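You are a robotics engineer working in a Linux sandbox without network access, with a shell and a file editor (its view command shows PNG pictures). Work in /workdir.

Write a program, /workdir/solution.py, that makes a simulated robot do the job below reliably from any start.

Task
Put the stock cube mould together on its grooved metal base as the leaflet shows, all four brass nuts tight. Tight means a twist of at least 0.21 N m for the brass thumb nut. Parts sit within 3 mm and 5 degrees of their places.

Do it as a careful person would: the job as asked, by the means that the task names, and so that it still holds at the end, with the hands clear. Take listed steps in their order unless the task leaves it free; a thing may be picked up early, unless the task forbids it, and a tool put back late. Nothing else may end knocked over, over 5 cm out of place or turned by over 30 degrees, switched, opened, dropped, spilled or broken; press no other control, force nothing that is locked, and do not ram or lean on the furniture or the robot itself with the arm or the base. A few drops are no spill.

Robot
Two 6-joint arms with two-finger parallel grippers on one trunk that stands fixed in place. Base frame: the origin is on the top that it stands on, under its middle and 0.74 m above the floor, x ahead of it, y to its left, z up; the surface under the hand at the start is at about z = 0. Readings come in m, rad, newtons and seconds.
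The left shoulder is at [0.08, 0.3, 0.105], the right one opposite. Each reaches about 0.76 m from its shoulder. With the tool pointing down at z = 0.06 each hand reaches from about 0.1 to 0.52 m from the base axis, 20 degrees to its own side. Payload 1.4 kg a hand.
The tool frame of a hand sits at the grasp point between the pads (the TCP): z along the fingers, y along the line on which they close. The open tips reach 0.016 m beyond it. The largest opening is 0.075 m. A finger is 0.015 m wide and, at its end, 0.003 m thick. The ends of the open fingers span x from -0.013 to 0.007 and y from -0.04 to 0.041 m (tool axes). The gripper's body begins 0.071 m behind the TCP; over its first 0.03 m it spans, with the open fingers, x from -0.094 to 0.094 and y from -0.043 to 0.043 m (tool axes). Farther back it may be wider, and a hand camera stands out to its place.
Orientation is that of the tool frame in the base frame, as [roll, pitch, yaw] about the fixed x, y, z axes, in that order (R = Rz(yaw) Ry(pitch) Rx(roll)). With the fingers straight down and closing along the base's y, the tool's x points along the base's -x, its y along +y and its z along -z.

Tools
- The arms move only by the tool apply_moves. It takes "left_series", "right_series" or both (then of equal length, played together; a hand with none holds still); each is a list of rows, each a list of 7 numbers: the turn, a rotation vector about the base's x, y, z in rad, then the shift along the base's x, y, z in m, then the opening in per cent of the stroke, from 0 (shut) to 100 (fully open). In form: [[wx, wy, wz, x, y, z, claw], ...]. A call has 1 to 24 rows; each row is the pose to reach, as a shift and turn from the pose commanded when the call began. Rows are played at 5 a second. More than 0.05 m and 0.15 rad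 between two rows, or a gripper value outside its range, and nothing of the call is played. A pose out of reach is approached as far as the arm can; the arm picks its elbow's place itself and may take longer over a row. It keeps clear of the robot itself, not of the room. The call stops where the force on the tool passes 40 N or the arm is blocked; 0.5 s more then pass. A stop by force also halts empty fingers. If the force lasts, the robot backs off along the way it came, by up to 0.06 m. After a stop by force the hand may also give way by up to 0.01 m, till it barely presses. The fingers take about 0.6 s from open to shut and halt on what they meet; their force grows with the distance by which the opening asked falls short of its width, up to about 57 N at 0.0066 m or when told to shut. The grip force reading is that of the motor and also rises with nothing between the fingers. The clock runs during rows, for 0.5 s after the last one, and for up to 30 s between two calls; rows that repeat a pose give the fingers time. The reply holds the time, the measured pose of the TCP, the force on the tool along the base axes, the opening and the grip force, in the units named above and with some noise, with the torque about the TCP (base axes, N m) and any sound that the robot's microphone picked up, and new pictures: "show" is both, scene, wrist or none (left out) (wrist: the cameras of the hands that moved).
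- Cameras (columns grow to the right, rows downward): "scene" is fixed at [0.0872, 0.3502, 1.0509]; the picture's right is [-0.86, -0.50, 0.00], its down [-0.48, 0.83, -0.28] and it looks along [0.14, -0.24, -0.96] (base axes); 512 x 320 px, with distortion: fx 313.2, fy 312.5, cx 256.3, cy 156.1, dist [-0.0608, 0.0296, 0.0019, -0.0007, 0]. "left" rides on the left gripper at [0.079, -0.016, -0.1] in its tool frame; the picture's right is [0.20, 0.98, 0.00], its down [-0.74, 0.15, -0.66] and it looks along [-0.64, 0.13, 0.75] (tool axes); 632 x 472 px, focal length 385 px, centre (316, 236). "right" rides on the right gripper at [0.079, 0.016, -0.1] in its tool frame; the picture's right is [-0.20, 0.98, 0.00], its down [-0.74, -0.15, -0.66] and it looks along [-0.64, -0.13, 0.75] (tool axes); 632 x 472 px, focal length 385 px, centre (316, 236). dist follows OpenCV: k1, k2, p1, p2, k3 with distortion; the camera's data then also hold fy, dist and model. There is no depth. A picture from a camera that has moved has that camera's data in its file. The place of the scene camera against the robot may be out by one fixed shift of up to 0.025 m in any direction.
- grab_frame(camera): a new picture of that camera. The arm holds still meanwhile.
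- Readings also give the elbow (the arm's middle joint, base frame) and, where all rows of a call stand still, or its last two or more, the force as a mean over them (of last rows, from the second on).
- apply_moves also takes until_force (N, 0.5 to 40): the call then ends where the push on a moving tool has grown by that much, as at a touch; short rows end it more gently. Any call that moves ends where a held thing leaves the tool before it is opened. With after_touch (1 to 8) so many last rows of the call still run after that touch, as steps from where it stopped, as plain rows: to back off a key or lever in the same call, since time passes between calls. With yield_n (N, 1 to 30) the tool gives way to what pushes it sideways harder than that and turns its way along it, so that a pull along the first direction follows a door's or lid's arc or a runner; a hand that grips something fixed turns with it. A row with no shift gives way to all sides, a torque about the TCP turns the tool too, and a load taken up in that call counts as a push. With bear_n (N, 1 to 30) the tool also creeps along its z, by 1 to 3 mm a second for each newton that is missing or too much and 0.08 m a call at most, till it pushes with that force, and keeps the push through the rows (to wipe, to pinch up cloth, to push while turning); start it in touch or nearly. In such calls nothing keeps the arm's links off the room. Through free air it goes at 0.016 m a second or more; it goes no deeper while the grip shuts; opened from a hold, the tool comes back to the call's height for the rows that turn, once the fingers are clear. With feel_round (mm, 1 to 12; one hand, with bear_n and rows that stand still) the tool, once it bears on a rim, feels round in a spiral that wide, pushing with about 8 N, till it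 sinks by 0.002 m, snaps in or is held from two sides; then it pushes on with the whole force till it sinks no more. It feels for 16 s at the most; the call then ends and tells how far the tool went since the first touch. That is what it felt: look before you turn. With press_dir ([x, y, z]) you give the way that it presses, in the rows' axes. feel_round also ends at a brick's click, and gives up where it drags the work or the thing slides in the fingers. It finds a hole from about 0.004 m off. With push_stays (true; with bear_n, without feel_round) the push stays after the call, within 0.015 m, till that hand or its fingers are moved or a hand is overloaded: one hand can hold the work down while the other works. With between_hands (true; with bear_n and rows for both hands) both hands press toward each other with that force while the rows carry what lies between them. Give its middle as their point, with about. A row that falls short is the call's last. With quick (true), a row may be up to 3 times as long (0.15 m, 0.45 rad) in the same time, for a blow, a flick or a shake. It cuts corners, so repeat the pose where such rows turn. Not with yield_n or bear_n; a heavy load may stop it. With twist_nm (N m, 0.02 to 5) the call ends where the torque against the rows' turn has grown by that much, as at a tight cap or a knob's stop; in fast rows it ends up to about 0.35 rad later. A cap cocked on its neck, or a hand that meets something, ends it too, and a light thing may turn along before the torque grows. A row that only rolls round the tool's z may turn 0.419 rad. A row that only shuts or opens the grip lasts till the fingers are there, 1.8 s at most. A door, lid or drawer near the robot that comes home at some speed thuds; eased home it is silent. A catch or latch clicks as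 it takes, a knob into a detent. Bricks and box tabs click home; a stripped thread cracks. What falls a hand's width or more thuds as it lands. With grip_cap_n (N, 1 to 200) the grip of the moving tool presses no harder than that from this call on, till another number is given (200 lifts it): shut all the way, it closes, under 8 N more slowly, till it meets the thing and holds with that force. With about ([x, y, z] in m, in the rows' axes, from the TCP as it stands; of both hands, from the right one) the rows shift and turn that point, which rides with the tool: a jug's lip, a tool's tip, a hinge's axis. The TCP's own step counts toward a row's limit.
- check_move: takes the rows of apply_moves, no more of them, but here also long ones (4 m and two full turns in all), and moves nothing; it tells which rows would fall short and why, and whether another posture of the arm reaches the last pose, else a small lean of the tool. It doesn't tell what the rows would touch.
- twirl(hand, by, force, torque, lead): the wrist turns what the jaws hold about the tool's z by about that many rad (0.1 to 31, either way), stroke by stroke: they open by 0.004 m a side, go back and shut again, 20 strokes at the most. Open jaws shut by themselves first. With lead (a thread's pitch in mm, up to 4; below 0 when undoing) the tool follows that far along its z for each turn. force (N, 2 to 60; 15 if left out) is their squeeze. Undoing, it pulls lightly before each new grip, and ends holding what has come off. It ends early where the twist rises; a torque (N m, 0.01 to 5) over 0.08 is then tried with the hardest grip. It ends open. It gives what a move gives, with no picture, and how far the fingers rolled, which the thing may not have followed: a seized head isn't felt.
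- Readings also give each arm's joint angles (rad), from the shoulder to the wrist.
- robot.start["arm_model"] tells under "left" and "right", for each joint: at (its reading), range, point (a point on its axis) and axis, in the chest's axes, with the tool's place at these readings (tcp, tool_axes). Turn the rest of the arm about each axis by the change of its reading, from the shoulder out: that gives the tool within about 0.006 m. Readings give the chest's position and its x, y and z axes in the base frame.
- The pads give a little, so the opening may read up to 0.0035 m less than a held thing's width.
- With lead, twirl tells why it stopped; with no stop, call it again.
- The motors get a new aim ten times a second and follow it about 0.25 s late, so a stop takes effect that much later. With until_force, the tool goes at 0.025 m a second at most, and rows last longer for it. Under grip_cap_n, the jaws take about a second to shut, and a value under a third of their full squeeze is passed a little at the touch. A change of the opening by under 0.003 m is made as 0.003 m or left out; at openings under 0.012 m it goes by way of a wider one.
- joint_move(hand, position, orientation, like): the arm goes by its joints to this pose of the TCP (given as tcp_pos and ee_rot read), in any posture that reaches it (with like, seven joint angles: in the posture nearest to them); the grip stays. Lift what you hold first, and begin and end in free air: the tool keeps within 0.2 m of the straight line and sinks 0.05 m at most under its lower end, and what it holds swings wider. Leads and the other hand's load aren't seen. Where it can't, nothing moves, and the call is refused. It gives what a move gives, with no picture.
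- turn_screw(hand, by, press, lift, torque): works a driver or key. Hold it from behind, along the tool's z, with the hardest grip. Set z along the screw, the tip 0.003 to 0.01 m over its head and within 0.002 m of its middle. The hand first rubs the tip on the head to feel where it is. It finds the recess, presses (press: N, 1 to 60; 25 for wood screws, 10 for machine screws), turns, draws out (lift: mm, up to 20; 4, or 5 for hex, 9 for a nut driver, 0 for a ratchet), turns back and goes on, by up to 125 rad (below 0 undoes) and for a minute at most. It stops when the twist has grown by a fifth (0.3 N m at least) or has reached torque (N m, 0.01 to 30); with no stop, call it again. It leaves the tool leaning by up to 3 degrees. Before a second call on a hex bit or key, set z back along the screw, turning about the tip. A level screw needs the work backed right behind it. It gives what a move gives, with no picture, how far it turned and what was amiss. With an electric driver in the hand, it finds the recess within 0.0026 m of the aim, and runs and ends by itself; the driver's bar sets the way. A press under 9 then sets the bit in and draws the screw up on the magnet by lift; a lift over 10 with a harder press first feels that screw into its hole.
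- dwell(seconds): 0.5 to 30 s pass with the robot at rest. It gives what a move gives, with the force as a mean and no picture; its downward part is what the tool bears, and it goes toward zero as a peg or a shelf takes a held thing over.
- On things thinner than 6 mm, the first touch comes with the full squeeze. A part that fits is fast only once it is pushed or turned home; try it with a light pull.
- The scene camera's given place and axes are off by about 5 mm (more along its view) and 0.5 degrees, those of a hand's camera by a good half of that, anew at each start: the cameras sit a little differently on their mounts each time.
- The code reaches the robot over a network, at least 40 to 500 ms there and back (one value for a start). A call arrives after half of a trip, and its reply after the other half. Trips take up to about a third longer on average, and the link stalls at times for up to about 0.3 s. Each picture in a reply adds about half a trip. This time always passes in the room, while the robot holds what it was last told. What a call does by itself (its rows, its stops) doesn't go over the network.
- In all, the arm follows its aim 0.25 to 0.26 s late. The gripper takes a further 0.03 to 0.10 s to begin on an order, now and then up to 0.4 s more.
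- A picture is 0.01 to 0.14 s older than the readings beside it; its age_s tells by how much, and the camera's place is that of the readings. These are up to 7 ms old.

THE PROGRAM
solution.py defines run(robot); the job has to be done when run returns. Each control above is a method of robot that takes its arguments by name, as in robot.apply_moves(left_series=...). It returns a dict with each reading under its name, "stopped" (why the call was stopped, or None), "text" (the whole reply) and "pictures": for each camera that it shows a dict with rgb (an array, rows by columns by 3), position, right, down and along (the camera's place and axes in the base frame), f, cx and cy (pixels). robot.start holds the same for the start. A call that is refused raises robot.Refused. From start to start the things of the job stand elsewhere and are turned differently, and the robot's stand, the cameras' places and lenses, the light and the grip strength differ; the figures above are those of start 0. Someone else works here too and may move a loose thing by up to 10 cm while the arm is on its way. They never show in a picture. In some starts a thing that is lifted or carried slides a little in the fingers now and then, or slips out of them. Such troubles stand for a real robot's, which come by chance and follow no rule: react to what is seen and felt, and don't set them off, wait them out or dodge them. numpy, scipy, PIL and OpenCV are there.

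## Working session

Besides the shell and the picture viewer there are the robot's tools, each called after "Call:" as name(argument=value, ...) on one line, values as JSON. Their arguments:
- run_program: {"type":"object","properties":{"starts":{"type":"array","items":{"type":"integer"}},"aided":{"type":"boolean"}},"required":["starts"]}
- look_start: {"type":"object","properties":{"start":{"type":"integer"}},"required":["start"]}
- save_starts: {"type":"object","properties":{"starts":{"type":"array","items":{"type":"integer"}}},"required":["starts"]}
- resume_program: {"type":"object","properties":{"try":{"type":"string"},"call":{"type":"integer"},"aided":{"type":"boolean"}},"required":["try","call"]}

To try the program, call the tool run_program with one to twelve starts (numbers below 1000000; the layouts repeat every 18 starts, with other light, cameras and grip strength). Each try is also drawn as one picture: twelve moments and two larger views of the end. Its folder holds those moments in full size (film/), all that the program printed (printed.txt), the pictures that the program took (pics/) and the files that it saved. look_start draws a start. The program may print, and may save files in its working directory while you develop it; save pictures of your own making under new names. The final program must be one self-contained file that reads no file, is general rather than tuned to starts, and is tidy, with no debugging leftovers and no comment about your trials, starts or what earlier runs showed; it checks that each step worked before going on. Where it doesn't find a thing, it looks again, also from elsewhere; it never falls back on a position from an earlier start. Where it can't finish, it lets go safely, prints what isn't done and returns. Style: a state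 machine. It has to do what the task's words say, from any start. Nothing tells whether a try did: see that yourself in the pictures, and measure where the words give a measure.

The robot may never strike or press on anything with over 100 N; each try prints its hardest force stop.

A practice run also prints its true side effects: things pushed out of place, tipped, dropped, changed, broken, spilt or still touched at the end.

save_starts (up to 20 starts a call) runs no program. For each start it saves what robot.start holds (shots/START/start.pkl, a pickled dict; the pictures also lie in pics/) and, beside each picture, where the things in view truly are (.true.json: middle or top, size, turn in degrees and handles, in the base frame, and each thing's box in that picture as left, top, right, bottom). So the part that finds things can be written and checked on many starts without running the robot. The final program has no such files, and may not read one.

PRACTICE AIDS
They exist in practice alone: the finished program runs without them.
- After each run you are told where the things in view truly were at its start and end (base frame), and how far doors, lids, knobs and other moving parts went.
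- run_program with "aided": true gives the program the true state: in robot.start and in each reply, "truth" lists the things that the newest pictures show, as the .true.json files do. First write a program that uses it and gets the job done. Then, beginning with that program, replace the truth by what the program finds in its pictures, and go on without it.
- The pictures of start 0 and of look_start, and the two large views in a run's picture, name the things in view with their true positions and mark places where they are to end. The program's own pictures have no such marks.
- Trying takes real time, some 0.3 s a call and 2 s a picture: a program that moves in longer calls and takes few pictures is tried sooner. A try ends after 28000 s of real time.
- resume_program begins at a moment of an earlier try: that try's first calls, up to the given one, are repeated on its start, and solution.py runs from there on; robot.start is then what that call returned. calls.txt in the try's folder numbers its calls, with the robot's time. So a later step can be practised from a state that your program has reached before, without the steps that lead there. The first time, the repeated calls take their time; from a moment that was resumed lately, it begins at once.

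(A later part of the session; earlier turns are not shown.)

```bash
cd /workdir; cat src/40_arm.py; cat src/76_screw.py
```

```text
# ----------------------------------------------------------------------------------------------
# The arms: kinematics, their errors, and the moves that the robot is asked for
# ----------------------------------------------------------------------------------------------

JOINTS = [0, 1, 3, 4, 5, 6]
STROKE = 0.075
FLIP = np.diag([-1.0, 1.0, -1.0])
# For each joint: how far its command must lead to overcome friction, its backlash (rad), its spring (N m / rad).
DEAD_BAND = np.array([0.006, 0.0115, 0.0095, 0.0105, 0.01, 0.0065])
BACKLASH = np.array([0.0023, 0.0, 0.0, 0.0007, 0.002, 0.0007])
STIFFNESS = np.array([90.0, 95.0, 95.0, 10.0, 11.0, 10.0])
PLAY = spread(0.0012, 0.004)
PARKED = 1.35


def row_between(A, B, claw):
    return [*turn_of(B[:3, :3] @ A[:3, :3].T).tolist(), *(B[:3, 3] - A[:3, 3]).tolist(), float(claw)]


class Chain:
    """A turning base, three pitch joints in one plane, a sideways wrist and a roll."""

    def __init__(self, start, side):
        model = start["arm_model"][side]
        q, self.range = np.array(model["at"])[JOINTS], np.array(model["range"])[JOINTS]
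        point, axis = np.array(model["point"])[JOINTS] + start["chest position"], np.array(model["axis"])[JOINTS]
        self.foot = point[0] * (1, 1, 0)
        self.sign = np.sign(axis[0, 2])
        outward = np.cross(axis[1], EZ)
        wrist = point[4] + axis[4] * (axis[4] @ (point[5] - point[4]))
        plane = np.array([[(p - self.foot) @ outward, p[2]] for p in (point[1], point[2], point[3], wrist)])
        links = np.diff(plane, axis=0)
        self.shoulder, self.lengths = plane[0], np.linalg.norm(links, axis=1)
        self.bends = wrap(np.arctan2(links[:, 0], links[:, 1]) - np.cumsum(q[1:4]))
        self.reach = np.array(model["tool_axes"]) @ (np.array(model["tcp"]) + start["chest position"] - wrist)

    def forward(self, q):
        """The tool's pose, and a point on and the direction of each joint's axis."""
        heading = turn(EZ * self.sign * q[0])
        angles = np.cumsum(q[1:4]) + self.bends
        plane = np.cumsum(np.r_[[self.shoulder], np.c_[np.sin(angles), np.cos(angles)] * self.lengths[:, None]], 0)
        points = self.foot + plane[:, :1] * heading[:, 0] + plane[:, 1:] * EZ
        pitched = heading @ turn(EY * (q[1:4].sum() - np.pi))
        leaned = pitched @ turn(-EX * self.sign * (q[4] - np.pi / 2))
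        R = leaned @ turn(-EZ * self.sign * q[5]) @ FLIP
        axes = np.array([EZ * self.sign, *[heading[:, 1]] * 3, -self.sign * pitched[:, 0], -self.sign * leaned[:, 2]])
        return pose(R, points[3] + R @ self.reach), np.r_[[self.foot], points, points[3:]], axes

    def tool(self, q):
        return self.forward(q)[0]

    def solve(self, T):
        """The joint angles for a tool pose; out of reach, the elbow comes out straight."""
        wrist = T[:3, 3] - T[:3, :3] @ self.reach - self.foot
        heading = np.arctan2(wrist[1], wrist[0])
        R = turn(-EZ * heading) @ T[:3, :3] @ FLIP
        pitch, lean, roll = np.arctan2(R[0, 2], R[2, 2]), -np.arcsin(np.clip(R[1, 2], -1, 1)), np.arctan2(R[1, 0], R[1, 1])
        last = pitch + np.pi + self.bends[2]
        span = np.array([np.hypot(wrist[0], wrist[1]), wrist[2]]) - self.shoulder
        span -= self.lengths[2] * np.array([np.sin(last), np.cos(last)])
        upper, lower = self.lengths[:2]
        cosine = (span @ span - upper ** 2 - lower ** 2) / (2 * upper * lower)
        elbow = np.arccos(np.clip(cosine, -1, 1))
        first = np.arctan2(span[0], span[1]) - np.arctan2(lower * np.sin(elbow), upper + lower * np.cos(elbow))
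        q1 = first - self.bends[0]
        q2 = first + elbow - self.bends[1] - q1
        return np.array([self.sign * heading, q1, q2, pitch + np.pi - q1 - q2, np.pi / 2 - self.sign * lean, -self.sign * roll])

    def room(self, q):
        """The least angle that any joint has left, with a straight elbow counted as a limit."""
        return min((q - self.range[:, 0]).min(), (self.range[:, 1] - q).min(), (q[2] + self.bends[1] - self.bends[0] - 0.3) / 2)


class Hand:
    """One arm: where its tool truly is, as far as the filter knows, and how to send it somewhere."""

    def __init__(self, robot, belief, side):
        self.robot, self.belief, self.side = robot, belief, side
        self.chain = Chain(robot.start, side)
        self.outward = 1 if side == "left" else -1
        # Joint offsets (6), the stand's pose (6), sag of four joints (4), passing play at the tool (6).
        self.errors = np.zeros(22)
        self.states = belief.enrol(self, 22)
        self.play_states = slice(self.states.stop - 6, self.states.stop)
        offsets, sags = (0.012, 0.015, 0.025, 0.04, 0.04, 0.045), (0.028, 0.03, 0.04, 0.03)
        belief.reset(self.states, np.r_[offsets, spread(0.004, 0.015), sags, PLAY])
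        self.q, self.slack, self.friction = None, np.zeros(6), np.ones(6)
        self.held = self.grip = self.picture = None
        self.read(robot.start)
        self.command, self.claw = self.motors, 100.0
        self.camera = Frame(belief)
        self.camera.put(self, inverse(self.reading) @ Picture(robot.start["pictures"][side]).place, spread(0.0025, 0.004))
        self.fingers = Frame(belief)
        self.fingers.put(self, np.eye(4), spread(0.0001, 0.001))

    def nudge(self, change):
        self.errors = self.errors + change

    def save(self):
        return self.errors.copy()

    def restore(self, errors):
        self.errors = errors.copy()

    def loosen(self, deviation):
        self.belief.covariance[self.play_states, self.play_states] += np.diag(deviation ** 2)

    def levers(self, q):
        """For joints 1 to 4, about how hard the arm's weight turns them."""
        T, points, axes = self.chain.forward(q)
        weight = (points[4] + T[:3, 3]) / 2
        return np.cross(weight - points[1:5], axes[1:5])[:, 2] - (0.3, 0.2, 0, 0)

    def bent(self, q):
        return q + self.errors[:6] + np.r_[0, self.errors[12:16] * self.levers(q), 0]

    def stand(self):
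        foot = pose(np.eye(3), self.chain.foot)
        return foot @ step(self.errors[6:12]) @ inverse(foot)

    def pose_at(self, q):
        return self.stand() @ self.chain.tool(self.bent(q)) @ step(self.errors[16:])

    def pose(self):
        return self.pose_at(self.q)

    def sensitivity(self):
        _, points, axes = self.chain.forward(self.bent(self.q))
        joints = adjoint(self.stand()) @ np.c_[np.cross(points, axes), axes].T
        twists = np.zeros((6, STATES))
        twists[:, self.states] = np.c_[joints, adjoint(pose(np.eye(3), self.chain.foot)),
                                       joints[:, 1:5] * self.levers(self.q), adjoint(self.pose())]
        return twists

    def solve(self, T):
        """The joint readings at which the tool truly is at T, and the room that the joints have there."""
        bent = self.chain.solve(inverse(self.stand()) @ T @ inverse(step(self.errors[16:])))
        q = 2 * bent - self.bent(bent - self.errors[:6]) - self.errors[:6]
        return q, self.chain.room(q)

    def fade(self, kept):
        """Keeps only a share of what is known about the play at the tool."""
        play, covariance = self.play_states, self.belief.covariance
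        self.errors[16:] *= kept
        covariance[play, :] *= kept
        covariance[:, play] *= kept
        covariance[play, play] += np.diag((1 - kept ** 2) * PLAY ** 2)

    def recall(self, q):
        """Thinks of the arm as standing at other readings, to study a picture that was taken there."""
        if q is not self.q:
            self.q = q
            self.fade(0.0)

    def read(self, reply):
        """Takes in the readings of a reply. The play at the tool changes as the arm moves."""
        side = self.side
        reading = pose(Rotation.from_euler("xyz", reply[side + "_ee_rot"]).as_matrix(), reply[side + "_tcp_pos"])
        self.motors = (self.chain.solve(reading) + np.array(reply[side + "_joint angles"])[JOINTS]) / 2
        if self.q is None:
            self.q = self.motors
        else:
            self.q = np.clip(self.q, self.motors - BACKLASH, self.motors + BACKLASH)
            moved = twist_of(inverse(self.reading) @ reading)
            self.fade(np.exp(-np.linalg.norm(moved[:3]) / 0.04 - np.linalg.norm(moved[3:]) / 0.3 - 0.15))
        self.reading, self.opening = reading, reply[side + "_opening"]
        self.force, self.torque = np.array(reply[side + "_force"]), np.array(reply[side + "_ft_torque"])

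    def play(self, changes, claws=None, touch=False, speed=1.0, **options):
        """Plays changes of the joint commands, in as many rows as they need."""
        start, command = self.q, self.command
        limits = self.chain.range + (0.012, -0.012)
        changes = [np.clip(command + change, *limits.T) - command for change in changes]
        rows = [(command, self.chain.tool(command), self.claw)]
        for change, claw in zip(changes, claws or [self.claw] * len(changes)):
            before = rows[-1]
            for count in itertools.count(1):
                postures = np.linspace(before[0], command + change, count + 1)[1:]
                poses = [before[1], *map(self.chain.tool, postures)]
                gaps = np.array([twist_of(inverse(A) @ B) for A, B in zip(poses, poses[1:])])
                if max(np.linalg.norm(gaps[:, :3], axis=1).max() / 0.047, np.linalg.norm(gaps[:, 3:], axis=1).max() / 0.14,
                       np.abs(postures[0] - before[0]).max() / 0.2) < speed:
                    break
            rows += [(q, T, claw) for q, T in zip(postures, poses[1:])]
        if np.abs(rows[-1][0] - rows[-2][0]).max() > 0.06:
            rows.append(rows[-1])
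        if speed > 1:
            options["quick"] = True
        while len(rows) > 1:
            series = [row_between(rows[0][1], T, claw) for _, T, claw in rows[1:25]]
            reply = self.robot.apply_moves(**{self.side + "_series": series}, **options)
            self.read(reply)
            rows = rows[len(series):]
            self.command, _, self.claw = rows[0]
            short = next((why for what, why in reply.items() if "out of reach" in what), None)
            if reply["stopped"] or short:
                ends = np.where(self.motors < self.chain.range.mean(1), *self.chain.range.T)
                self.command = np.where(np.abs(ends - self.motors) < 0.03, ends, self.motors) if short else self.motors
                self.slack = self.command - self.motors
                raise (Setback if reply["stopped"] else OutOfReach)(f"{self.side} arm: {reply['stopped'] or short}")
        self.note_slack(start, changes, touch)
        if not touch and np.abs(self.command - self.q - self.slack).max() > 0.035 and np.linalg.norm(self.force) > 12:
            self.slack = self.command - self.q
            self.relax()
            raise Setback(f"the {self.side} arm has met something")

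    def note_slack(self, start, changes, touch):
        """Keeps track of how far each command now leads its joint, and learns the dead bands."""
        steps = np.diff([np.zeros(6), *changes], axis=0)
        last = np.zeros(6)
        for one in steps:
            last = np.where(one * last >= 0, last + one, np.where(np.abs(one) > 0.002, one, last))
        way, band, steady = np.sign(last), self.dead_band(self.q), np.abs(changes[-1] - last) < 0.002
        driven = ((np.abs(last) > 2.3 * band) | steady & ((self.q - start) * way > 0.003)) & (not touch)
        self.q = np.where(driven, self.motors - way * BACKLASH, self.q)
        grown = changes[-1] - (self.q - start)
        if np.abs(changes[-1]).max() < 0.4 and (np.abs(self.slack) < 1.5 * band).all():
            turned = driven & steady & (self.slack * way < -0.85 * band)
            self.friction += 0.15 * turned * (np.clip(self.friction * np.abs(grown) / band / 2, 0.4, 2.2) - self.friction)
        self.slack = self.slack + grown
        if not touch:
            self.slack = np.where(driven, way * band, np.clip(self.slack, -1.4 * band, 1.4 * band))

    def dead_band(self, q):
        """How far each command has to lead before its joint moves; the shoulder sticks more at long reach."""
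        return DEAD_BAND * self.friction * (1, 1 + 1.8 * self.levers(q)[0], 1, 1, 1, 1)

    def follow(self, path, claws=None, pushes=None, **options):
        """Goes through these joint readings; each command leads by what the joint's friction swallows.

        With pushes (a force at the tool for each row, base axes) it also leads by what the springs give.
        """
        changes, before, band = [], self.q, self.dead_band(path[-1])
        slack = np.clip(self.slack, -band, band)
        for k, q in enumerate(path):
            way = q - before
            slack = np.where(np.abs(way) > 0.0015, np.sign(way) * band, slack)
            spring = 0.0
            if pushes is not None:
                T, points, axes = self.chain.forward(q)
                spring = np.cross(axes, T[:3, 3] - points) @ pushes[k] / STIFFNESS
            changes.append(q - self.q + slack + spring - self.slack)
            before = np.where(np.abs(way) > 0.0015, q, before)
        self.play(changes, claws, **options)

    def relax(self):
        """Takes back whatever push the arm has built up."""
        self.follow([self.q], touch=True)

    def trace(self, poses, **options):
        self.follow([self.posture(T) for T in poses], **options)

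    def posture(self, T):
        """The joint readings for a pose; the tool leans outward or inward about its point if only that reaches it."""
        out = (T[:3, 3] - self.chain.foot) * (1, 1, 0)
        axis = np.cross(out, EZ) / np.linalg.norm(out)
        for lean in sorted(np.arange(45, -30 if np.linalg.norm(out) < 0.25 else -1, -1) * 0.02, key=abs):
            q, _ = self.solve(pose(turn(axis * lean) @ T[:3, :3], T[:3, 3]))
            roll = np.clip(q[5], *(self.chain.range[5] + (0.035, -0.035)))
            if abs(roll - q[5]) < 0.15 and self.chain.room(np.r_[q[:5], roll]) > 0.03:
                return np.r_[q[:5], roll]
        raise OutOfReach(f"the {self.side} arm can't reach {T[:3, 3].round(3)}")

    def leeway(self, q):
        """About how far the gripper is from where the robot would halt it, for coming near a foot, an arm or the mast."""
        T, joints, _ = self.chain.forward(q)
        body, rail, camera = apply(T, [(-0.02, 0, -0.052), (-0.043, 0, -0.122), (0.087, -0.02 * self.outward, -0.145)])
        x, y, z = np.r_[body[0], abs(body[1]), body[2]] - np.abs(self.chain.foot)
        upper, lens = joints[2] - joints[1], camera - joints[1]
        return min(np.linalg.norm((x, max(0.0, abs(y) - 0.065), z - 0.05)) - 0.095, np.linalg.norm((x, y, z - 0.107)) - 0.114,
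                   np.linalg.norm(lens - upper * np.clip(lens @ upper / (upper @ upper), 0, 1)) - 0.068,
                   np.linalg.norm(rail[:2] - self.chain.foot[:2] * (1, -1)) - 0.135,
                   np.linalg.norm(body[:2]) - 0.1, np.linalg.norm(camera[:2]) - 0.05)

    def clear_of_robot(self, T):
        """A pose moved sideways to where the tool can swing freely."""
        for post, radius in ((self.chain.foot, 0.15), (self.chain.foot * (1, -1, 1), 0.2), (np.zeros(3), 0.15)):
            out = (T[:3, 3] - post) * (1, 1, 0)
            T = shifted(T, out * max(0.0, radius / np.linalg.norm(out) - 1))
        return T

    def barred(self, T):
        """Whether the robot says that it would halt this arm on the last of its way down to a pose, or just beside it."""
        above = self.posture(self.clear_of_robot(raised(T, 0.1)))
        stops = [raised(T, 0.05), *(shifted(T, 0.005 * (side - EZ)) for side in (EX, EY, -EX, -EY))]
        postures = [*np.linspace(self.q, above, 11)[1:], *map(self.posture, stops)]
        here = self.chain.tool(self.command)
        series = [row_between(here, self.chain.tool(q), 60.0) for q in postures]
        text = self.robot.check_move(**{self.side + "_series": series})["text"]
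        return any(f"row {row}: the arm would meet the robot's body" in text for row in range(11, len(series) + 1))

    def line(self, goal, pace=0.03):
        """Poses along the straight way from here to a goal."""
        here = self.pose()
        shift, spin = goal[:3, 3] - here[:3, 3], turn_of(goal[:3, :3] @ here[:3, :3].T)
        count = int(max(np.linalg.norm(shift) / pace, np.linalg.norm(spin) / 0.13)) + 1
        return [pose(turn(spin * k / count) @ here[:3, :3], here[:3, 3] + shift * k / count) for k in range(1, count + 1)]

    def go(self, goal, pace=0.025, **options):
        self.trace(self.line(goal, pace), **options)

    def points(self, opening=None):
        return gripper_points(self.claw * STROKE / 100 if opening is None else opening, self.camera.local[:3, 3])

    def loaded_points(self):
        if self.held is None:
            return self.points()
        return np.r_[self.points(self.opening), apply(self.held.local, self.held.shape.outline())]

    def miss(self, goal):
        """Shift and turn (base axes) that are still missing to a pose."""
        here = self.pose()
        return np.r_[goal[:3, 3] - here[:3, 3], turn_of(goal[:3, :3] @ here[:3, :3].T)]

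    def settle(self, goal, side=0.001, height=0.0015, lean=0.015, yaw=0.008, tries=3):
        """Corrects the pose until it is within these bounds of the goal; gives the number of moves made."""
        goal, bounds = self.pose_at(self.posture(goal)), np.array([side, side, height, lean, lean, yaw])
        for done in range(tries):
            miss = self.miss(goal)
            if (np.abs(miss) < bounds).all():
                return done
            T, points, axes = self.chain.forward(self.q)
            slopes = np.c_[np.cross(axes, T[:3, 3] - points), axes].T / bounds[:, None]
            options, leads = [], self.slack / self.dead_band(self.q)
            for moving in itertools.product((False, True), repeat=6):
                change = np.zeros(6)
                if any(moving):
                    change[list(moving)] = np.linalg.lstsq(slopes[:, list(moving)], miss / bounds, rcond=None)[0]
                reverses = np.abs(np.sign(change) - leads) * moving
                cost = np.sum((miss / bounds - slopes @ change) ** 2) + 0.15 * sum(moving) + 0.1 * reverses.sum()
                options.append((cost, change))
            change = min(options, key=lambda option: option[0])[1]
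            if not change.any():
                return done
            self.follow([np.clip(self.q + change, *self.chain.range.T)])
        return tries

    def stance(self, heading, radius=0.14, spin=0.0):
        """A pose high over the table, at a heading counted from straight ahead toward the arm's own side."""
        heading *= self.outward
        return tool_down(self.chain.foot + (radius * np.cos(heading), radius * np.sin(heading), 0.15), heading + spin)

    def parked(self):
        return raised(self.stance(PARKED, 0.22), 0.06)

    def heading_to(self, T):
        return np.arctan2(T[1, 3] - self.chain.foot[1], T[0, 3] - self.chain.foot[0])

    def open_to(self, width, rows=1, **options):
        claw = float(np.clip(100 * width / STROKE, 0, 100))
        self.play([np.zeros(6)] * rows, [claw] * rows, touch=True, **options)

    def look(self):
        """A new picture of the hand's camera, with the gripper taken out of it."""
        reply = self.robot.apply_moves(**{self.side + "_series": [[0.0] * 6 + [self.claw]]}, show="wrist")
        before = self.q
        self.read(reply)
        self.slack = self.slack - (self.q - before)
        picture = self.picture = Picture(reply["pictures"][self.side])
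        picture.free[int(0.82 * picture.height):] = 0
        for hull in finger_hulls(self.opening):
            picture.block(apply(inverse(self.camera.local), hull), 5)
        return picture

    def calibrate(self, data):
        """Finds the camera's place on the hand from the fingers in its picture."""
        picture = Picture(data)
        self.fingers.shape = fingers_shape(self.opening)
        self.belief.observe(picture, self.camera, [self.fingers], [[self.fingers]])


# ----------------------------------------------------------------------------------------------
# Turning a nut on its stud
# ----------------------------------------------------------------------------------------------

# Twists as the wrist reads them (N m), which is about 0.1 more than the nut bears.
SNUG, FIRM, TIGHT = 0.2, 0.3, 0.42


class Screwing:
    def __init__(self, bench, nut):
        self.bench, self.nut = bench, nut
        self.hand, self.grip, self.yaws = bench.planner.strokes(nut)

    def goal(self, yaw, height=0.0):
        return raised(flat(*self.nut.pose()[:3, 3], yaw) @ self.grip.tool, height)

    def look(self):
        nut = self.nut
        if not self.bench.sight(self.hand, nut, alone=[nut], doubts=[{nut: spread((0, 0, 0.003), 0)}]):
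            self.bench.watch(self.hand, nut)
        nut.seat = flat(*nut.seat[:2, 3], np.clip(nut.local[2, 3], BAR_TOP, NUT_START))

    def approach(self):
        middle = np.median(self.yaws)
        self.bench.travel(self.hand, self.goal(middle, 0.025), self.grip.opening)
        self.look()
        self.hand.go(self.goal(middle))

    def wind_up(self):
        """Swings the open fingers back to where a stroke begins, and centres them on the nut."""
        hand, yaws = self.hand, self.yaws
        now = wrap(yaw_of(hand.pose() @ inverse(self.grip.tool)) - yaws.mean()) + yaws.mean()
        hand.trace([self.goal(yaw) for yaw in yaws[yaws >= min(now, yaws[0])][::3][::-1]], speed=3)
        self.bench.aim(hand, lambda: self.goal(yaws[0]), self.look, side=0.0025, height=0.002, lean=0.03, yaw=0.1)

    def let_go(self):
        self.hand.relax()
        self.hand.open_to(self.grip.opening, 2, grip_cap_n=200)

    def run_down(self):
        """Spins the nut down to just over its bar, with a light grip."""
        self.approach()
        for _ in range(int(70 / np.ptp(self.yaws))):
            self.wind_up()
            if self.nut.seat[2, 3] < BAR_TOP + 0.0013:
                return
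            self.hand.open_to(0, 3, grip_cap_n=25)
            self.hand.trace([self.goal(yaw) for yaw in self.yaws[::-3][::-1]], speed=3, touch=True)
            self.let_go()
        raise Setback("the nut doesn't run down")

    def twist(self):
        hand = self.hand
        return (hand.torque + np.cross(hand.pose()[:3, 3] - self.nut.pose()[:3, 3], hand.force))[2]

    def tighten(self):
        """Turns the nut on with the hardest grip, a bit at a time, until it holds against the resting wrist.

        Weak fingers slip before the twist reads tight; then a long run of firm readings will do.
        """
        self.approach()
        firm = 0
        for _ in range(int(32 / np.ptp(self.yaws))):
            self.wind_up()
            self.hand.open_to(0, 3, grip_cap_n=200)
            yaws, count = self.yaws[1:], 2
            while len(yaws):
                self.hand.trace([self.goal(yaw) for yaw in yaws[:count]], touch=True)
                twist = self.twist()
                firm += twist > FIRM
                if twist > TIGHT or firm > 8:
                    self.let_go()
                    return
                yaws, count = yaws[count:], 3 if firm or twist > SNUG else 8
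            self.let_go()
        raise Setback("the nut doesn't get tight")
```

```bash
cd /workdir; cat src/70_bench.py
```

```text
# ----------------------------------------------------------------------------------------------
# The bench: moving about, keeping an eye on the parts, finding and gripping them
# ----------------------------------------------------------------------------------------------

CARRY_HEIGHT = 0.108
SHAKEN = spread(0.003, 0.01)
# The pads centre what they hold, and let it slide and swivel only in their own plane.
GRIPPED = spread((0.001, 0.0004, 0.0008), (0.01, 0.015, 0.006))
SLIPPED = spread((0.0015, 0.0003, 0.004), (0.005, 0.1, 0.005))
# How high over its seat a part may seem to be and still be home: about half of what it stands out when caught.
HOME = {"long slat": 0.0035, "cross slat": 0.0035, "lid": 0.0035, "bar": 0.007, "nut": 0.003}

View = collections.namedtuple("View", "hand picture q")


def eye_of(view):
    return view.hand.pose_at(view.q) @ view.hand.camera.local


def covers(shape, T, other):
    """Whether a shape lying at T covers the middle of another pose."""
    return (np.abs(apply(inverse(T), other[:3, 3])[:2]) < np.array(shape.size[:2]) / 2 + 0.006).all()


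def astray(part, target):
    """How far a part's underside is off a target at most, whichever way round it fits: sideways, and upward."""
    outline, off = part.shape.outline(), inverse(where(target)) @ part.pose()
    outline = outline[outline[:, 2] == 0]
    spin = yaw_of(off) if part.kind == "nut" else np.pi * round(yaw_of(off) / np.pi)
    shifts = apply(off @ flat(yaw=-spin), outline) - outline
    return np.abs(shifts[:, :2]).max(), shifts[:, 2].max()


def is_home(part, target):
    sideways, upward = astray(part, target)
    return sideways < 0.004 and -0.01 < upward < HOME[part.kind] and tilt_of(part.pose()) < 0.07


def play_in_seat(kind):
    if kind.endswith("slat"):
        return spread((0.0005, 0.0005, 0.0001), (0.015, 0.001, 0.003))
    if kind == "nut":
        return spread((0.0003, 0.0003, 0.001), 0.005)
    return spread((0.001, 0.001, 0.0004), (0.005, 0.005, 0.008))


def lodge(part, parent, local):
    part.seat = local
    part.put(parent, local, play_in_seat(part.kind))


class Bench:
    def __init__(self, robot):
        self.robot, self.belief = robot, Belief()
        self.hands = [Hand(robot, self.belief, side) for side in SIDES]
        self.room = Room(self.belief, self.hands)
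        self.planner = Planner(self.belief, self.hands, self.room)
        self.things = {kind: [self.belief.part(kind) for _ in range(count)] for kind, (count, _) in LOOKS.items()}
        self.base = self.things["base"][0]
        for size in ("long", "cross"):
            rack = self.things[size + " rack"][0]
            self.things[size + " slat"] = [self.belief.part(size + " slat") for _ in rack.shape.slots]
            for slat, y in zip(self.things[size + " slat"], rack.shape.slots):
                lodge(slat, rack, flat(0, y, RACK_FLOOR))
        self.hints, self.last_seen = {kind: [] for kind in SHAPES}, {}
        self.unparked = []

    def held(self):
        return next((hand.held for hand in self.hands if hand.held), None)

    def seated(self, kind):
        return [part for part in self.things[kind] if part.parent is self.base and part.seat is not None]

    def open_seats(self, kind):
        return [Target(self.base, seat, True) for seat in LEAFLET[kind]
                if all(apart(seat, part.seat) > 0.01 for part in self.seated(kind))]

    # Moving about

    @staticmethod
    def headroom(hand, T):
        """How far a hand at T has to rise for it and its load to clear all parts."""
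        return max(0.0, CARRY_HEIGHT - apply(T, hand.loaded_points())[:, 2].min())

    def lifted(self, hand, T):
        return hand.clear_of_robot(raised(T, self.headroom(hand, T)))

    def park(self, but=None):
        """Takes the empty hands out of the way."""
        for hand in [hand for hand in self.unparked if hand is not but and not hand.held]:
            self.swing(hand, hand.parked())
            self.unparked.remove(hand)

    def travel(self, hand, goal, opening=None):
        self.park(but=hand)
        if hand not in self.unparked:
            self.unparked.append(hand)
        self.swing(hand, goal, opening)

    def swing(self, hand, goal, opening=None):
        """Goes up, over and down to a pose. Empty fingers take an opening on the way."""
        up = [hand.posture(T) for T in hand.line(self.lifted(hand, hand.pose()))]
        over = self.lifted(hand, goal)
        down = [hand.posture(shifted(goal, (over - goal)[:3, 3] * share)) for share in (1, 0.5, 0)]
        first, last, points = up[-1], down[0], hand.loaded_points()
        drawn_in = hand.posture(hand.stance(0, 0.2))
        ways = []
        for stops in ([], [np.r_[last[0], first[1:]]], [np.r_[first[0], last[1:]]],
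                      [np.r_[q[0], drawn_in[1:5], q[5]] for q in (first, last)]):
            stops = [first, *stops, last]
            way = [q for a, b in zip(stops, stops[1:]) for q in np.linspace(a, b, int(np.abs(b - a).max() / 0.15) + 2)[1:]]
            gap = min(min(self.room.clearance(apply(hand.pose_at(q), points), [hand.held]), hand.leeway(q)) for q in way)
            ways.append((gap - 0.002 * len(stops), way))
            if gap > 0.012:
                break
        way = max(ways, key=lambda way: way[0])[1] + down[1:]
        claw = hand.claw if opening is None or hand.held else 100 * opening / STROKE
        hand.follow(up + way, [hand.claw] * len(up) + [claw] * len(way))

    def rise(self, hand):
        """Draws a hand straight up out of the work."""
        if (height := min(0.04, self.headroom(hand, hand.pose()))) > 0.005:
            hand.go(raised(hand.pose(), height), 0.012)

    def retreat(self, hand):
        """Gets a hand clear after a mishap. It keeps only a part that it truly carries."""
        if hand.held:
            hand.open_to(0, 3)
            if hand.opening < 0.002:
                self.forget(hand.held)
                hand.held = None
        if hand.held is None and hand.claw == 0:
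            hand.relax()
            hand.open_to(hand.opening + 0.014, 2, grip_cap_n=200)
        if self.held() is not hand.held and apart(hand.pose(), self.held().pose()) < 0.1:
            hand.go(hand.pose() @ flat(z=-0.05), 0.012)
        self.rise(hand)

    # Keeping an eye on the parts

    def in_view(self, hand):
        """The known parts near a hand, with those that sit in something set back to their seats."""
        parts = [part for part in self.belief.known() if apart(part.root().pose(), hand.pose()) < 0.36]
        for part in parts:
            if part.seat is not None:
                lodge(part, part.parent, part.seat)
        return parts

    def sight(self, hand, *need, doubts=(), alone=(), may_hide=None):
        """Takes a picture in which the parts in need, with all that they are in or hold, have to be as believed."""
        picture, held = hand.look(), [hand.held] if hand.held else []
        if held and hand.opening < 0.002:
            raise Lost(hand.held)
        groups = [self.belief.family(part) for part in need] + [[part] for part in (*alone, *held)]
        parts = list(dict.fromkeys(self.in_view(hand) + sum(groups, [])))
        doubts = [{hand: SHAKEN, **{part: SLIPPED / 2 for part in held}}, *({part: 2 * SLIPPED} for part in held),
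                  *doubts, {hand: 2.5 * SHAKEN}]
        return self.belief.observe(picture, hand.camera, parts, groups, doubts, may_hide)

    def watch(self, hand, part, may_hide=None):
        """Looks at the held part, if any, and at a part that someone may have moved, if any."""
        root = part and part.root()
        if part and self.sight(hand, part, alone={part} - {root}, doubts=[{root: lying(0.012, 0.15)}], may_hide=may_hide):
            return
        if hand.held and not self.sight(hand):
            raise Lost(hand.held)
        if part:
            raise Lost(part if part is not root and self.sight(hand, root) else root)

    def recount(self, picture, hand, part):
        """Tries a part at its echoes, as slots look alike and so does a bar along its length. Gives the match that is kept."""
        before, results = self.belief.save(), []
        for shift in (np.zeros(3), *part.shape.echoes):
            part.local = part.local @ flat(*shift)
            part.loosen(spread(0.002 * (shift != 0), 0))
            match = Match.of(self.belief.learn(picture, hand.camera, self.belief.family(part)).values())
            results.append((match.evidence() - 400 * np.linalg.norm(shift), match, self.belief.save() if shift.any() else before))
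            self.belief.restore(before)
        _, match, saved = max(results, key=lambda result: result[0])
        self.belief.restore(saved)
        return match

    @staticmethod
    def aim(hand, goal, look, rounds=2, **bounds):
        """Looks and corrects until the tool is at goal(), which changes with each look."""
        for _ in range(rounds):
            look()
            if not hand.settle(goal(), **bounds):
                return

    # Finding parts

    def missing(self):
        return [kind for kind, things in self.things.items() if any(part.local is None for part in things)]

    def forget(self, part):
        self.last_seen[part], self.hints[part.kind] = part.pose(), []
        part.parent = part.local = part.seat = None

    def lost(self, kind):
        """The missing parts of a kind that have been seen before."""
        return [part for part in self.things[kind] if part.local is None and part in self.last_seen]

    def may_have_fallen(self, kind):
        return kind in GRIPS and bool(self.lost(kind))

    def taken(self, T):
        """Whether a known part lies at this place."""
        return any(covers(part.shape, part.pose(), T) for part in self.belief.parts if part.on_table())

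    def sightings(self, picture, eye, kind):
        added = {part.shape.colour: 0.7 for part in self.belief.family(self.things[kind][0])} if kind == "base" else {}
        return sightings(picture, eye, kind, {**added, **LOOKS[kind][1]}) if kind in LOOKS else []

    def confirm(self, view, kind, place):
        """Takes a missing part to lie near a place if its edges show there."""
        hand, part = view.hand, next(part for part in self.things[kind] if part.local is None)
        yaws = (0.0, np.pi) if part in self.last_seen and len(self.belief.family(part)) > 1 else (0.0,)
        others, before, results = self.in_view(hand), self.belief.save(), []
        for yaw in yaws:
            part.put(None, place @ flat(yaw=yaw), lying(0.014, 0.12))
            family = self.belief.family(part)
            matches = self.belief.observe(view.picture, hand.camera, others + family, [family], [{hand: SHAKEN}])
            if matches and part.shape.echoes:
                matches = [self.recount(view.picture, hand, part)]
            found, doubt, after = part.local, self.belief.doubt(part, hand.camera), self.belief.save()
            self.belief.restore(before)
            shows = matches and matches[0].good(0.62 if kind == "nut" else 0.7, 40)
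            if shows and doubt[:2].max() < 0.004 and not self.taken(found):
                results.append((matches[0].edges, after))
        if results:
            self.belief.restore(max(results, key=lambda result: result[0])[1])
            for other in self.belief.known("bar", "nut"):
                if other is not part and other.on_table() and covers(part.shape, part.local, other.pose()):
                    self.forget(other)

    @staticmethod
    def view(hand):
        return View(hand, hand.look(), hand.q)

    def review(self, views):
        """Learns what some views show of the known parts."""
        for view in views:
            view.hand.recall(view.q)
            if known := self.in_view(view.hand):
                self.belief.observe(view.picture, view.hand.camera, known, [known], [{view.hand: SHAKEN}])

    def seek(self, view, kind, fresh):
        """Tries the hints for a kind of part that a view's fresh sightings bear out."""
        view.hand.recall(view.q)
        tried, hints = [], self.hints[kind] + [(0.7, self.last_seen[part]) for part in self.lost(kind)]
        for _, place in sorted(hints, key=lambda hint: -hint[0]):
            outline = apply(inverse(eye_of(view)) @ place, SHAPES[kind].outline())
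            shown = view.picture.lookup(view.picture.free, view.picture.pixels(outline)).mean() > 0.65
            backed = any(apart(place, T) < 0.05 and merit > 0.55 for merit, T in fresh)
            repeated = any(apart(place, T) < 0.02 and abs(wrap(yaw_of(place) - yaw_of(T), np.pi)) < 0.2 for T in tried)
            if kind in self.missing() and shown and backed and not repeated and not self.taken(place) and len(tried) < 4:
                tried.append(place)
                self.confirm(view, kind, place)

    def hunt(self, views, part, place):
        """Looks round a place for a part that may lie any way up, or may have dropped into a seat or a slot.

        If something like the part shows, but not well in every view, it gives that pose as a lead.
        """
        hunt, shape, others = Hunt(self.room, part.shape), part.shape, self.belief.known(part.kind)
        for view in views:
            self.review([view])
            hunt.add(view.picture, view.hand.camera, self.in_view(view.hand))
        targets = self.planner.slots(part) + (self.open_seats(part.kind) if self.base.local is not None else [])
        guesses = [*hunt.likeliest(place, 6), place, *(T for _, T in self.hints[part.kind])]
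        guesses = sorted((T for guess in guesses for T in (guess, overturned(shape, guess))), key=hunt.merit_of)[-11:]
        guesses += [self.last_seen[part], *sorted(map(where, targets), key=hunt.merit_of)[-2:]]
        results = []

        def attempt(guess):
            part.put(None, guess, spread(0.003, 0.06))
            matches = []
            for view in views[1:] + views:
                view.hand.recall(view.q)
                parts = list(dict.fromkeys([part, *self.in_view(view.hand)]))
                matches.append(self.belief.learn(view.picture, view.hand.camera, parts)[part])
            matches, merit = matches[-len(views):], hunt.merit_of(part.local)
            match = Match.of(matches)
            alone = all(np.linalg.norm(apply(part.local - other.pose(), hunt.middle)) > 0.008 for other in others)
            sure = match.good(0.7) and all(match.good(0.45, 18) for match in matches)
            credit = alone * (merit > 0.2) * above_table(apply(part.local, shape.edges[:, :3])[:, 2].min())
            results.append((credit * match.good(0.6, 60) * match.evidence(), sure))
            return results[-1][0]

        if not self.belief.settle_on(guesses, attempt):
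            return None
        T = plainest(part.kind, part.local)
        if not max(results)[1]:
            part.local = None
            return T
        if home := next((target for target in targets if is_home(part, target)), None):
            lodge(part, home.parent, home.local)
        elif apply(T, shape.outline())[:, 2].max() < shape.size[2] + 0.003 and tilt_of(T) < 0.15:
            part.put(None, flat(*T[:2, 3], 0, yaw_of(T)), lying(0.002, 0.03))
        else:
            part.put(None, T, spread(0.002, 0.03))
        return None

    def discover(self, views, hunted=None, place=None):
        """Looks for the missing parts in some views, the large ones first, and charts the table. Gives the hunt's lead."""
        postures = [hand.q for hand in self.hands]
        self.review(views)
        for kind in self.missing():
            seen = [(view, fresh) for view in views if (fresh := self.sightings(view.picture, eye_of(view), kind))]
            for view, fresh in sorted(seen, key=lambda pair: -pair[1][0][0]):
                self.hints[kind] += fresh
                if kind in self.missing() and not self.may_have_fallen(kind):
                    self.seek(view, kind, fresh)
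            if len(views) > 1 and kind not in self.missing():
                self.review([view for view, _ in seen])
        lead = hunted and self.hunt(views, hunted, place)
        self.room.chart([(view.picture, eye_of(view)) for view in views])
        for hand, q in zip(self.hands, postures):
            hand.recall(q)
        return lead

    def glance(self, data):
        """Takes hints from a picture of the scene camera."""
        picture = Picture(data)
        for kind in self.missing():
            self.hints[kind] += self.sightings(picture, picture.place, kind)

    def sweep(self, radius=0.14, spin=0.0):
        """Swings the hands over the table, looking for parts and mapping what is in the way."""
        views = []
        for hand in self.lookouts():
            for heading in np.linspace(-1.25 if radius < 0.16 else -0.8, PARKED if radius < 0.16 else 0.7, 7):
                with contextlib.suppress(OutOfReach):
                    self.travel(hand, hand.stance(heading, radius, spin * hand.outward), STROKE)
                    views.append(self.view(hand))
        self.discover(views)

    def lookouts(self):
        """The hands to search with: a hand that holds something is not put aside."""
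        return [hand for hand in self.hands if hand.held] or self.hands

    def vantages(self, T, back=0.03, height=0.135, hands=None):
        """Hands and poses from which a place can be seen well, the easiest first."""
        options = []
        for hand in hands or self.lookouts():
            for spin, tilt in itertools.product((0, -0.8, 0.8, -1.6, 1.6), (0, 0.2, 0.4)):
                yaw = hand.heading_to(T) + spin
                view = self.lifted(hand, tool_down(flat(*T[:2, 3], height, yaw)[:3] @ (-back - 0.2 * tilt, 0, 0, 1), yaw, tilt))
                x, y, z = apply(inverse(view @ hand.camera.local), T[:3, 3])
                off_centre = max(0, y / z - 0.15, abs(x) / z - 0.5)
                cost = self.planner.strain(hand, view, 0, STROKE, hand.held) + tilt + 0.3 * abs(spin) + 6 * off_centre
                if cost < BEARABLE:
                    options.append((cost + self.planner.aversion(hand, view), hand, view))
        return [option[1:] for option in sorted(options, key=lambda option: option[0])]

    def visit(self, kind, place, follow_up=True):
        """Takes a closer look at a place, from three sides if a part may have fallen there."""
        hunted, views = self.lost(kind)[0] if self.may_have_fallen(kind) else None, []
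        for hand, view in self.vantages(flat(*place[:2, 3]), 0.03 + SHAPES[kind].size[0] / 5):
            if len(views) < (3 if hunted else 1) and all(apart(view @ hand.camera.local, eye_of(other)) > 0.05 for other in views):
                with contextlib.suppress(OutOfReach):
                    self.travel(hand, view, STROKE)
                views.append(self.view(hand))
        if views and (lead := self.discover(views, hunted, place)) is not None and follow_up:
            self.visit(kind, lead, False)

    def visit_hints(self, kind, radius=0.0):
        """Visits where a missing kind of part was last seen, or a ring round that, and where something like it showed."""
        angles = self.belief.random.uniform(0, 2 * np.pi) + np.arange(3 if radius else 1) * 2 * np.pi / 3
        for place, angle in itertools.product([self.last_seen[part] for part in self.lost(kind)], angles):
            if kind in self.missing():
                self.visit(kind, shifted(place, radius * turn(EZ * angle)[0]))
        for _ in range(3):
            hints = [hint for hint in self.hints[kind] if not self.taken(hint[1])]
            if kind not in self.missing() or not hints:
                return
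            place = max(hints, key=lambda hint: hint[0])[1]
            self.visit(kind, place)
            self.hints[kind] = [hint for hint in self.hints[kind] if apart(hint[1], place) > 0.03]

    # Gripping

    def pick(self, plan):
        hand, part, grip = plan.hand, plan.part, plan.grip
        above = apply(inverse(grip.tips), part.shape.outline())[:, 2].max() + 0.009

        def goal(height=0.0):
            return attitude(part) @ flat(yaw=plan.spin) @ shifted(grip.tool, height * grip.tips[:3, 2])

        def look():
            self.watch(hand, part)

        planned = part.pose()
        self.travel(hand, goal(0.06 if plan.meeting is None else STAND_OFF), grip.opening)
        look()
        if part.root().shape.echoes and plan.meeting is None:
            self.recount(hand.picture, hand, part.root())
        if apart(planned, part.pose()) > 0.03:
            raise Setback(f"the {part.kind} has been moved")
        hand.go(goal(above))
        self.aim(hand, lambda: goal(above), look, side=0.002, height=0.003, lean=0.03, yaw=0.03)
        hand.go(goal())
        self.aim(hand, goal, look, side=0.0015, height=0.002, lean=0.025, yaw=0.025)
        hand.open_to(0, 2)
        if abs(hand.opening - grip.width) > 0.003:
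            hand.open_to(grip.opening, 2)
            raise Setback(f"the fingers didn't close on the {part.kind} as they should")
        tips = inverse(grip.tool) @ grip.tips
        slide = twist_of(inverse(hand.pose() @ tips) @ goal() @ tips) * (1, 0, 1, 0, 1, 0)
        part.seat, hand.held, hand.grip = None, part, grip
        part.put(hand, tips @ step(slide) @ inverse(grip.tips), GRIPPED, grip.tips)

    def hand_over(self, plan):
        """Offers a held part to the plan's hand, and lets go once that has it."""
        giver = plan.part.parent
        self.rise(giver)
        self.watch(giver, None)
        self.travel(giver, plan.meeting @ inverse(plan.part.local))
        self.watch(giver, None)
        self.pick(plan)
        giver.held = None
        self.retreat(giver)
        self.park()
```

```bash
cd /workdir; cat src/74_fit.py src/55_hunt.py; OMP_NUM_THREADS=1 python3 dev/unused.py; grep -n -i -E "trial|debug|start [0-9]|run 0|TODO|print\(" solution.py
```

```text
# ----------------------------------------------------------------------------------------------
# Putting a held part into its place
# ----------------------------------------------------------------------------------------------

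class Fitting:
    def __init__(self, bench, plan):
        self.bench, self.hand, self.part, self.target = bench, plan.hand, plan.part, plan.target
        self.gate = GATES[self.part.kind] if self.target.seat else 0.016
        self.slotted = self.part.kind == "long slat" or self.part.kind == "cross slat" and not self.target.seat
        self.pitch = 0.004 / (self.part.shape.size[0] / 2)

    def goal(self, z, x=0.0, y=0.0, yaw=0.0, pitch=0.0):
        """The tool pose that has the part this far off its target."""
        return raised(where(self.target) @ flat(x, y, 0, yaw) @ pose(turn(-EY * pitch), 0) @ inverse(self.part.local), z)

    def height(self):
        return astray(self.part, self.target)[1]

    def strayed(self):
        return astray(self.part, self.target)[0] > 0.0045

    def interlocked(self):
        """Whether a cross slat is so deep in the long slats that it could drag them out with it."""
        if self.part.kind != "cross slat" or not self.target.seat or self.target.parent.local is None:
            return False
        sideways, upward = astray(self.part, self.target)
        return sideways < 0.012 and upward < 0.02

    def look(self):
        self.bench.watch(self.hand, self.target.parent, may_hide=self.target.parent if self.part.kind == "lid" else None)

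    def carry(self):
        """Lifts the part and brings it over its target. The lid hides the base, so that is first seen from two sides."""
        bench, hand = self.bench, self.hand
        bench.rise(hand)
        bench.watch(hand, None)
        if self.part.kind == "lid" and self.target.seat:
            for spin in (0.9, -0.9):
                bench.travel(hand, shifted(self.goal(0.05), turn(EZ * (spin + yaw_of(self.goal(0)))) @ (-0.07, 0, 0)))
                bench.watch(hand, self.target.parent)
        bench.travel(hand, self.goal(self.gate + 0.03))
        self.look()

    def fit(self):
        hand, drift = self.hand, 0.0
        if self.target.parent is None:
            hand.go(self.goal(self.gate))
            hand.go(self.goal(-0.002), 0.005, touch=True)
            return
        ready = (self.gate, 0.003, 0, 0, self.pitch) if self.slotted else (self.gate,)
        for attempt in range(4):
            if not self.interlocked():
                if self.height() < self.gate / 2:
                    hand.go(raised(hand.pose(), self.gate - self.height()), 0.012)
                hand.go(self.goal(*ready))
                self.bench.aim(hand, lambda: self.goal(*ready), self.look, 3, side=0.001, height=0.0015 if self.slotted else 0.0025)
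            elif attempt > 1:
                break
            if self.slotted:
                self.slot_in(drift)
            else:
                self.ease_in(0.5 + 0.5 * attempt)
            self.look()
            if self.height() < HOME[self.part.kind] and not self.strayed():
                if self.part.kind == "lid" and apart(self.part.pose(), where(self.target)) > 0.0009:
                    self.bench.aim(hand, lambda: self.goal(0.002), self.look, 3, side=0.0006, height=0.001, lean=0.01)
                return
            drift = np.clip(drift + 0.7 * (inverse(where(self.target)) @ self.part.pose())[1, 3], -0.003, 0.003)
        raise Setback(f"the {self.part.kind} doesn't go home")

    def slot_in(self, drift):
        """Feels a slat's near end into its slot, draws it up against the slot's end, and lets the rest down."""
        pitch = self.pitch
        path = [(0.012, 0.003, 0, pitch)] + [(0.008, 0.003, yaw, pitch) for yaw in (0, 0.012, 0.025, 0, -0.012, -0.025, -0.012, 0)]
        pushes = [(0, 0, 0)] * 2 + [(0, 0, -1)] * 7
        path += [(0.006, 0, 0, pitch), (0.005, 0, 0, 0.8 * pitch), (0.004, 0, 0, 0.4 * pitch)]
        pushes += [(-1.5, 0, -1), (-2.5, 0, -1), (-2.5, 0, -1)]
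        for k, yaw in enumerate((0, 0.012, 0, -0.012, 0, 0.015, 0, -0.015, 0, 0)):
            path.append((max(0.0, 0.003 - 0.001 * k), 0, yaw, 0))
            pushes.append((-2.0 * (k < 5), 0, -2))
        poses = [self.goal(z, x, -drift, yaw, slope) for z, x, yaw, slope in path]
        self.hand.trace(poses, pushes=np.array(pushes) @ where(self.target)[:3, :3].T, touch=True)

    def ease_in(self, sway):
        """Lets the part down in short steps that steer it back over its seat, and wriggles it where it catches."""
        hand, catches = self.hand, 0
        if self.height() > self.gate - 0.003:
            hand.go(self.goal(self.gate - 0.004))
            hand.settle(self.goal((inverse(where(self.target)) @ self.part.pose())[2, 3]), side=0.0012, height=0.002, tries=2)
        for count in range(1, 16):
            before = self.height()
            hand.trace([self.goal(max(before - drop, -0.001)) for drop in (0.0025, 0.005)], touch=True)
            if self.height() < 0.0015 or self.strayed() and not self.interlocked():
                return
            caught = self.height() > before - 0.0012
            if caught or count % 3 == 2:
                self.look()
            if caught:
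                if catches == 3 or catches and self.height() < HOME[self.part.kind]:
                    return
                catches += 1
                self.wriggle(sway + 0.5 * catches)

    def wriggle(self, sway):
        """Presses the part down lightly while it sways round its place; a slat between notches only sways lengthwise."""
        height, angles = self.height(), np.arange(20) * np.pi / 4
        across = not (self.part.kind == "cross slat" and height < 0.022)
        size = np.interp(angles, (0, 2 * np.pi, 3.5 * np.pi, angles[-1]), (0.4, 1, 1, 0))
        heights = np.interp(angles, (0, 3 * np.pi), (height, max(0.0, height - 0.004)))
        rounds = np.c_[np.cos(angles), across * np.sin(angles), across * np.sin(1.5 * angles)] * size[:, None]
        poses = [self.goal(z, *offset) for z, offset in zip(heights, rounds * (0.0015, 0.0015, 0.012))]
        self.hand.trace(poses, pushes=(rounds * (sway, sway, 0) - EZ) @ where(self.target)[:3, :3].T, touch=True)

    def release(self):
        hand, part, target = self.hand, self.part, self.target
        hand.relax()
        local = inverse(target.parent.pose()) @ part.pose() if target.seat and self.height() > HOME[part.kind] else target.local
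        hand.open_to(hand.grip.opening, 2)
        hand.held = None
        doubt = spread((0.0015, 0.0015, 0.002), (0.03, 0.02, 0.015)) if target.parent else lying(0.004, 0.04)
        part.put(target.parent, local, doubt)
        hand.go(raised(hand.pose(), 0.035), 0.012)

    def inspect(self):
        """Makes sure that the part sits in its target after it was let go."""
        bench, hand, part, target = self.bench, self.hand, self.part, self.target
        if part.kind == "lid":
            for _, view in bench.vantages(part.pose(), 0.13, hands=[hand])[:1]:
                bench.travel(hand, view)
        doubt = spread((0.003, 0.003, 0.007), (0.08, 0.05, 0.03)) if target.parent else lying(0.01, 0.1)
        seen = tilt_of(target.local) < 0.1 and bench.sight(hand, part, alone=[part], doubts=[{part: doubt}])
        if not seen or target.parent and not is_home(part, target):
            raise Lost(part)
        if target.parent:
            lodge(part, target.parent, target.local)


# ----------------------------------------------------------------------------------------------
# Hunting for a part that may have fallen any way up, onto anything
# ----------------------------------------------------------------------------------------------

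def overturned(shape, T):
    """The pose in which a part fills the same room upside down."""
    return T @ pose(turn(EX * np.pi), EZ * shape.size[2])


def plainest(kind, T):
    """Of the poses in which a part looks the same: a bar's with its top up, a nut's with its y level."""
    if kind == "nut":
        return flat(*T[:3, 3], np.arctan2(T[1, 2], T[0, 2])) @ pose(turn(EY * tilt_of(T)), 0)
    return overturned(SHAPES[kind], T) if kind == "bar" and T[2, 2] < 0 else T


def above_table(lowest):
    """From 0 to 1: how credible it is that a part's lowest point seems to be at this height."""
    return np.exp(-(np.minimum(lowest, 0) / 0.006) ** 2)


class Hunt:
    """Scores many poses against the edges that no known part accounts for. Poses are turns and middles here."""

    def __init__(self, room, shape):
        belief = self.belief = room.belief
        self.shape, self.shots = shape, []
        self.open_ground = 1 - cv2.dilate(np.uint8(room.heights > 0.03), disc(0.03))
        self.middle = EZ * shape.size[2] / 2
        self.rows = shape.edges[np.linspace(0, len(shape.edges) - 1, 70).astype(int)]
        self.rows[:, :3] -= self.middle
        low, high = shape.solids[0]
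        self.spots = belief.random.uniform(0.9 * low + 0.1 * high, 0.1 * low + 0.9 * high, (12, 3)) - self.middle

    def add(self, picture, camera, parts):
        """Adds a picture that shows these known parts."""
        explained = np.zeros_like(picture.free)
        if parts:
            fit = Fit(self.belief, picture, camera, parts, np.zeros(STATES))
            points, directions = fit.placed(np.array(fit.seen))
            ends = np.stack([picture.pixels(points + reach * directions) for reach in (-0.002, 0.002)], 1)
            cv2.polylines(explained, list(ends.round().astype(np.int32)), False, 1, 4)
        self.shots.append((picture, inverse(camera.pose()), picture.edge_distances(explained)))

    def relief(self):
        """How high the known parts stand over each cell."""
        heights = np.zeros(CELLS.shape[:2], np.float32)
        boxes = [apply(part.pose(), list(itertools.product(*solid.T)))
                 for part in self.belief.known() for solid in part.shape.solids]
        for corners in sorted(boxes, key=lambda corners: corners[:, 2].max()):
            cv2.fillConvexPoly(heights, cv2.convexHull(np.int32(np.c_[cells_of(corners)[::-1]])), corners[:, 2].max())
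        return heights

    def scatter(self, places, relief):
        """Random poses in which the part would rest at these places."""
        random, count = self.belief.random, len(places)
        rolls, yaws = random.uniform(0, 2 * np.pi, (2, count))
        rolls -= (random.random(count) < 0.6) * (rolls % (np.pi / 2))
        points = self.rows[:, :3] @ Rotation.from_euler("xz", np.c_[rolls, yaws]).as_matrix().transpose(0, 2, 1)
        lifts = relief[cells_of((points[..., :2] + places[:, None]).reshape(-1, 2))].reshape(count, -1) - points[..., 2]
        pitches = np.linspace(-0.8, 0.8, 13) * np.abs(np.linspace(-0.8, 0.8, 13))
        heights = np.array([(lifts + self.rows[:, 0] * np.tan(pitch)).max(1) for pitch in pitches])
        return Rotation.from_euler("xyz", np.c_[rolls, pitches[heights.argmin(0)], yaws]).as_matrix(), np.c_[places, heights.min(0)]

    def merit(self, turns, middles, width):
        """From 0 to 1: how well the part's edges and its colour show at each pose. It can't be in the table or the leaflet."""
        possible = above_table(middles[:, 2] + (turns[:, 2] @ self.rows[:, :3].T).min(1)) * self.open_ground[cells_of(middles)]
        sums = np.zeros((4, len(turns)))
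        for picture, into, distances in self.shots:
            axes, shifts = (into[:3, :3] @ turns).transpose(0, 2, 1), apply(into, middles)[:, None]
            points = self.rows[:, :3] @ axes + shifts
            facing = np.minimum(*[(self.rows[:, k:k + 3] @ axes * points).sum(2) for k in (6, 9)]) < 0
            pixels = picture.pixels(points)
            along = picture.pixels(points + 1e-3 * self.rows[:, 3:6] @ axes) - pixels
            shown = picture.lookup(picture.free, pixels) * facing * self.rows[:, 12]
            hits = picture.hits(distances, pixels, np.arctan2(along[..., 0], -along[..., 1]), width)
            shares = picture.lookup(picture.colours(), picture.pixels(self.spots @ axes + shifts)).sum(1, dtype=float)
            sums += (hits * shown).sum(1), shown.sum(1), shares[:, self.shape.colour], shares.sum(1)
        return possible * sums[0] / (sums[1] + 15) * np.minimum(0.15 + 1.2 * sums[2] / (sums[3] + 1), 1)

    def likeliest(self, place, count):
        """The best few poses round a place that differ from each other."""
        random, relief, length = self.belief.random, self.relief(), self.shape.size[0]
        batches = [self.scatter(random.normal(place[:2, 3], width, (2000, 2)), relief) for width in np.linspace(0.02, 0.12, 30)]
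        merits = np.concatenate([self.merit(*batch, 7.0) for batch in batches])
        turns, middles = (np.concatenate(half) for half in zip(*batches))
        for keep, width in zip(np.geomspace(700, 40, 14).astype(int), np.geomspace(7, 2, 14)):
            best, size = np.argsort(-merits)[:keep], 2400 // keep
            noise = random.normal(size=(keep, size, 6)) * np.linspace(0, 1, size)[:, None]
            noise = noise.reshape(-1, 6) * spread(0.0006, (0.04, 0.0012 / length, 0.0012 / length)) * width
            turns = np.repeat(turns[best], size, 0) @ Rotation.from_rotvec(noise[:, 3:]).as_matrix()
            middles = np.repeat(middles[best], size, 0) + noise[:, :3] + turns[:, :, 0] * noise[::-1, :1] * length * 15
            merits = self.merit(turns, middles, width)
            best = merits.reshape(keep, size).argmax(1) + np.arange(keep) * size
            turns, middles, merits = turns[best], middles[best], merits[best]
        found = []
        while len(found) < count and merits.max() > 0.15:
            R, middle = turns[merits.argmax()], middles[merits.argmax()]
            found.append(pose(R, middle - R @ self.middle))
            merits[(np.linalg.norm(middles - middle, axis=1) < 0.006) & (np.abs(turns[:, :, 2] @ R[:, 2]) > 0.95)] = 0
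        return found

    def merit_of(self, T):
        return self.merit(T[None, :3, :3], apply(T, [self.middle]), 3.0)[0]
never read ['_']
attrs never read []
long lines []
2375:                print(f"{self.state}: {trouble}")
2527:        print("Not done: " + ", ".join(undone) if undone else "The mould is together and its four nuts are tight.")
```

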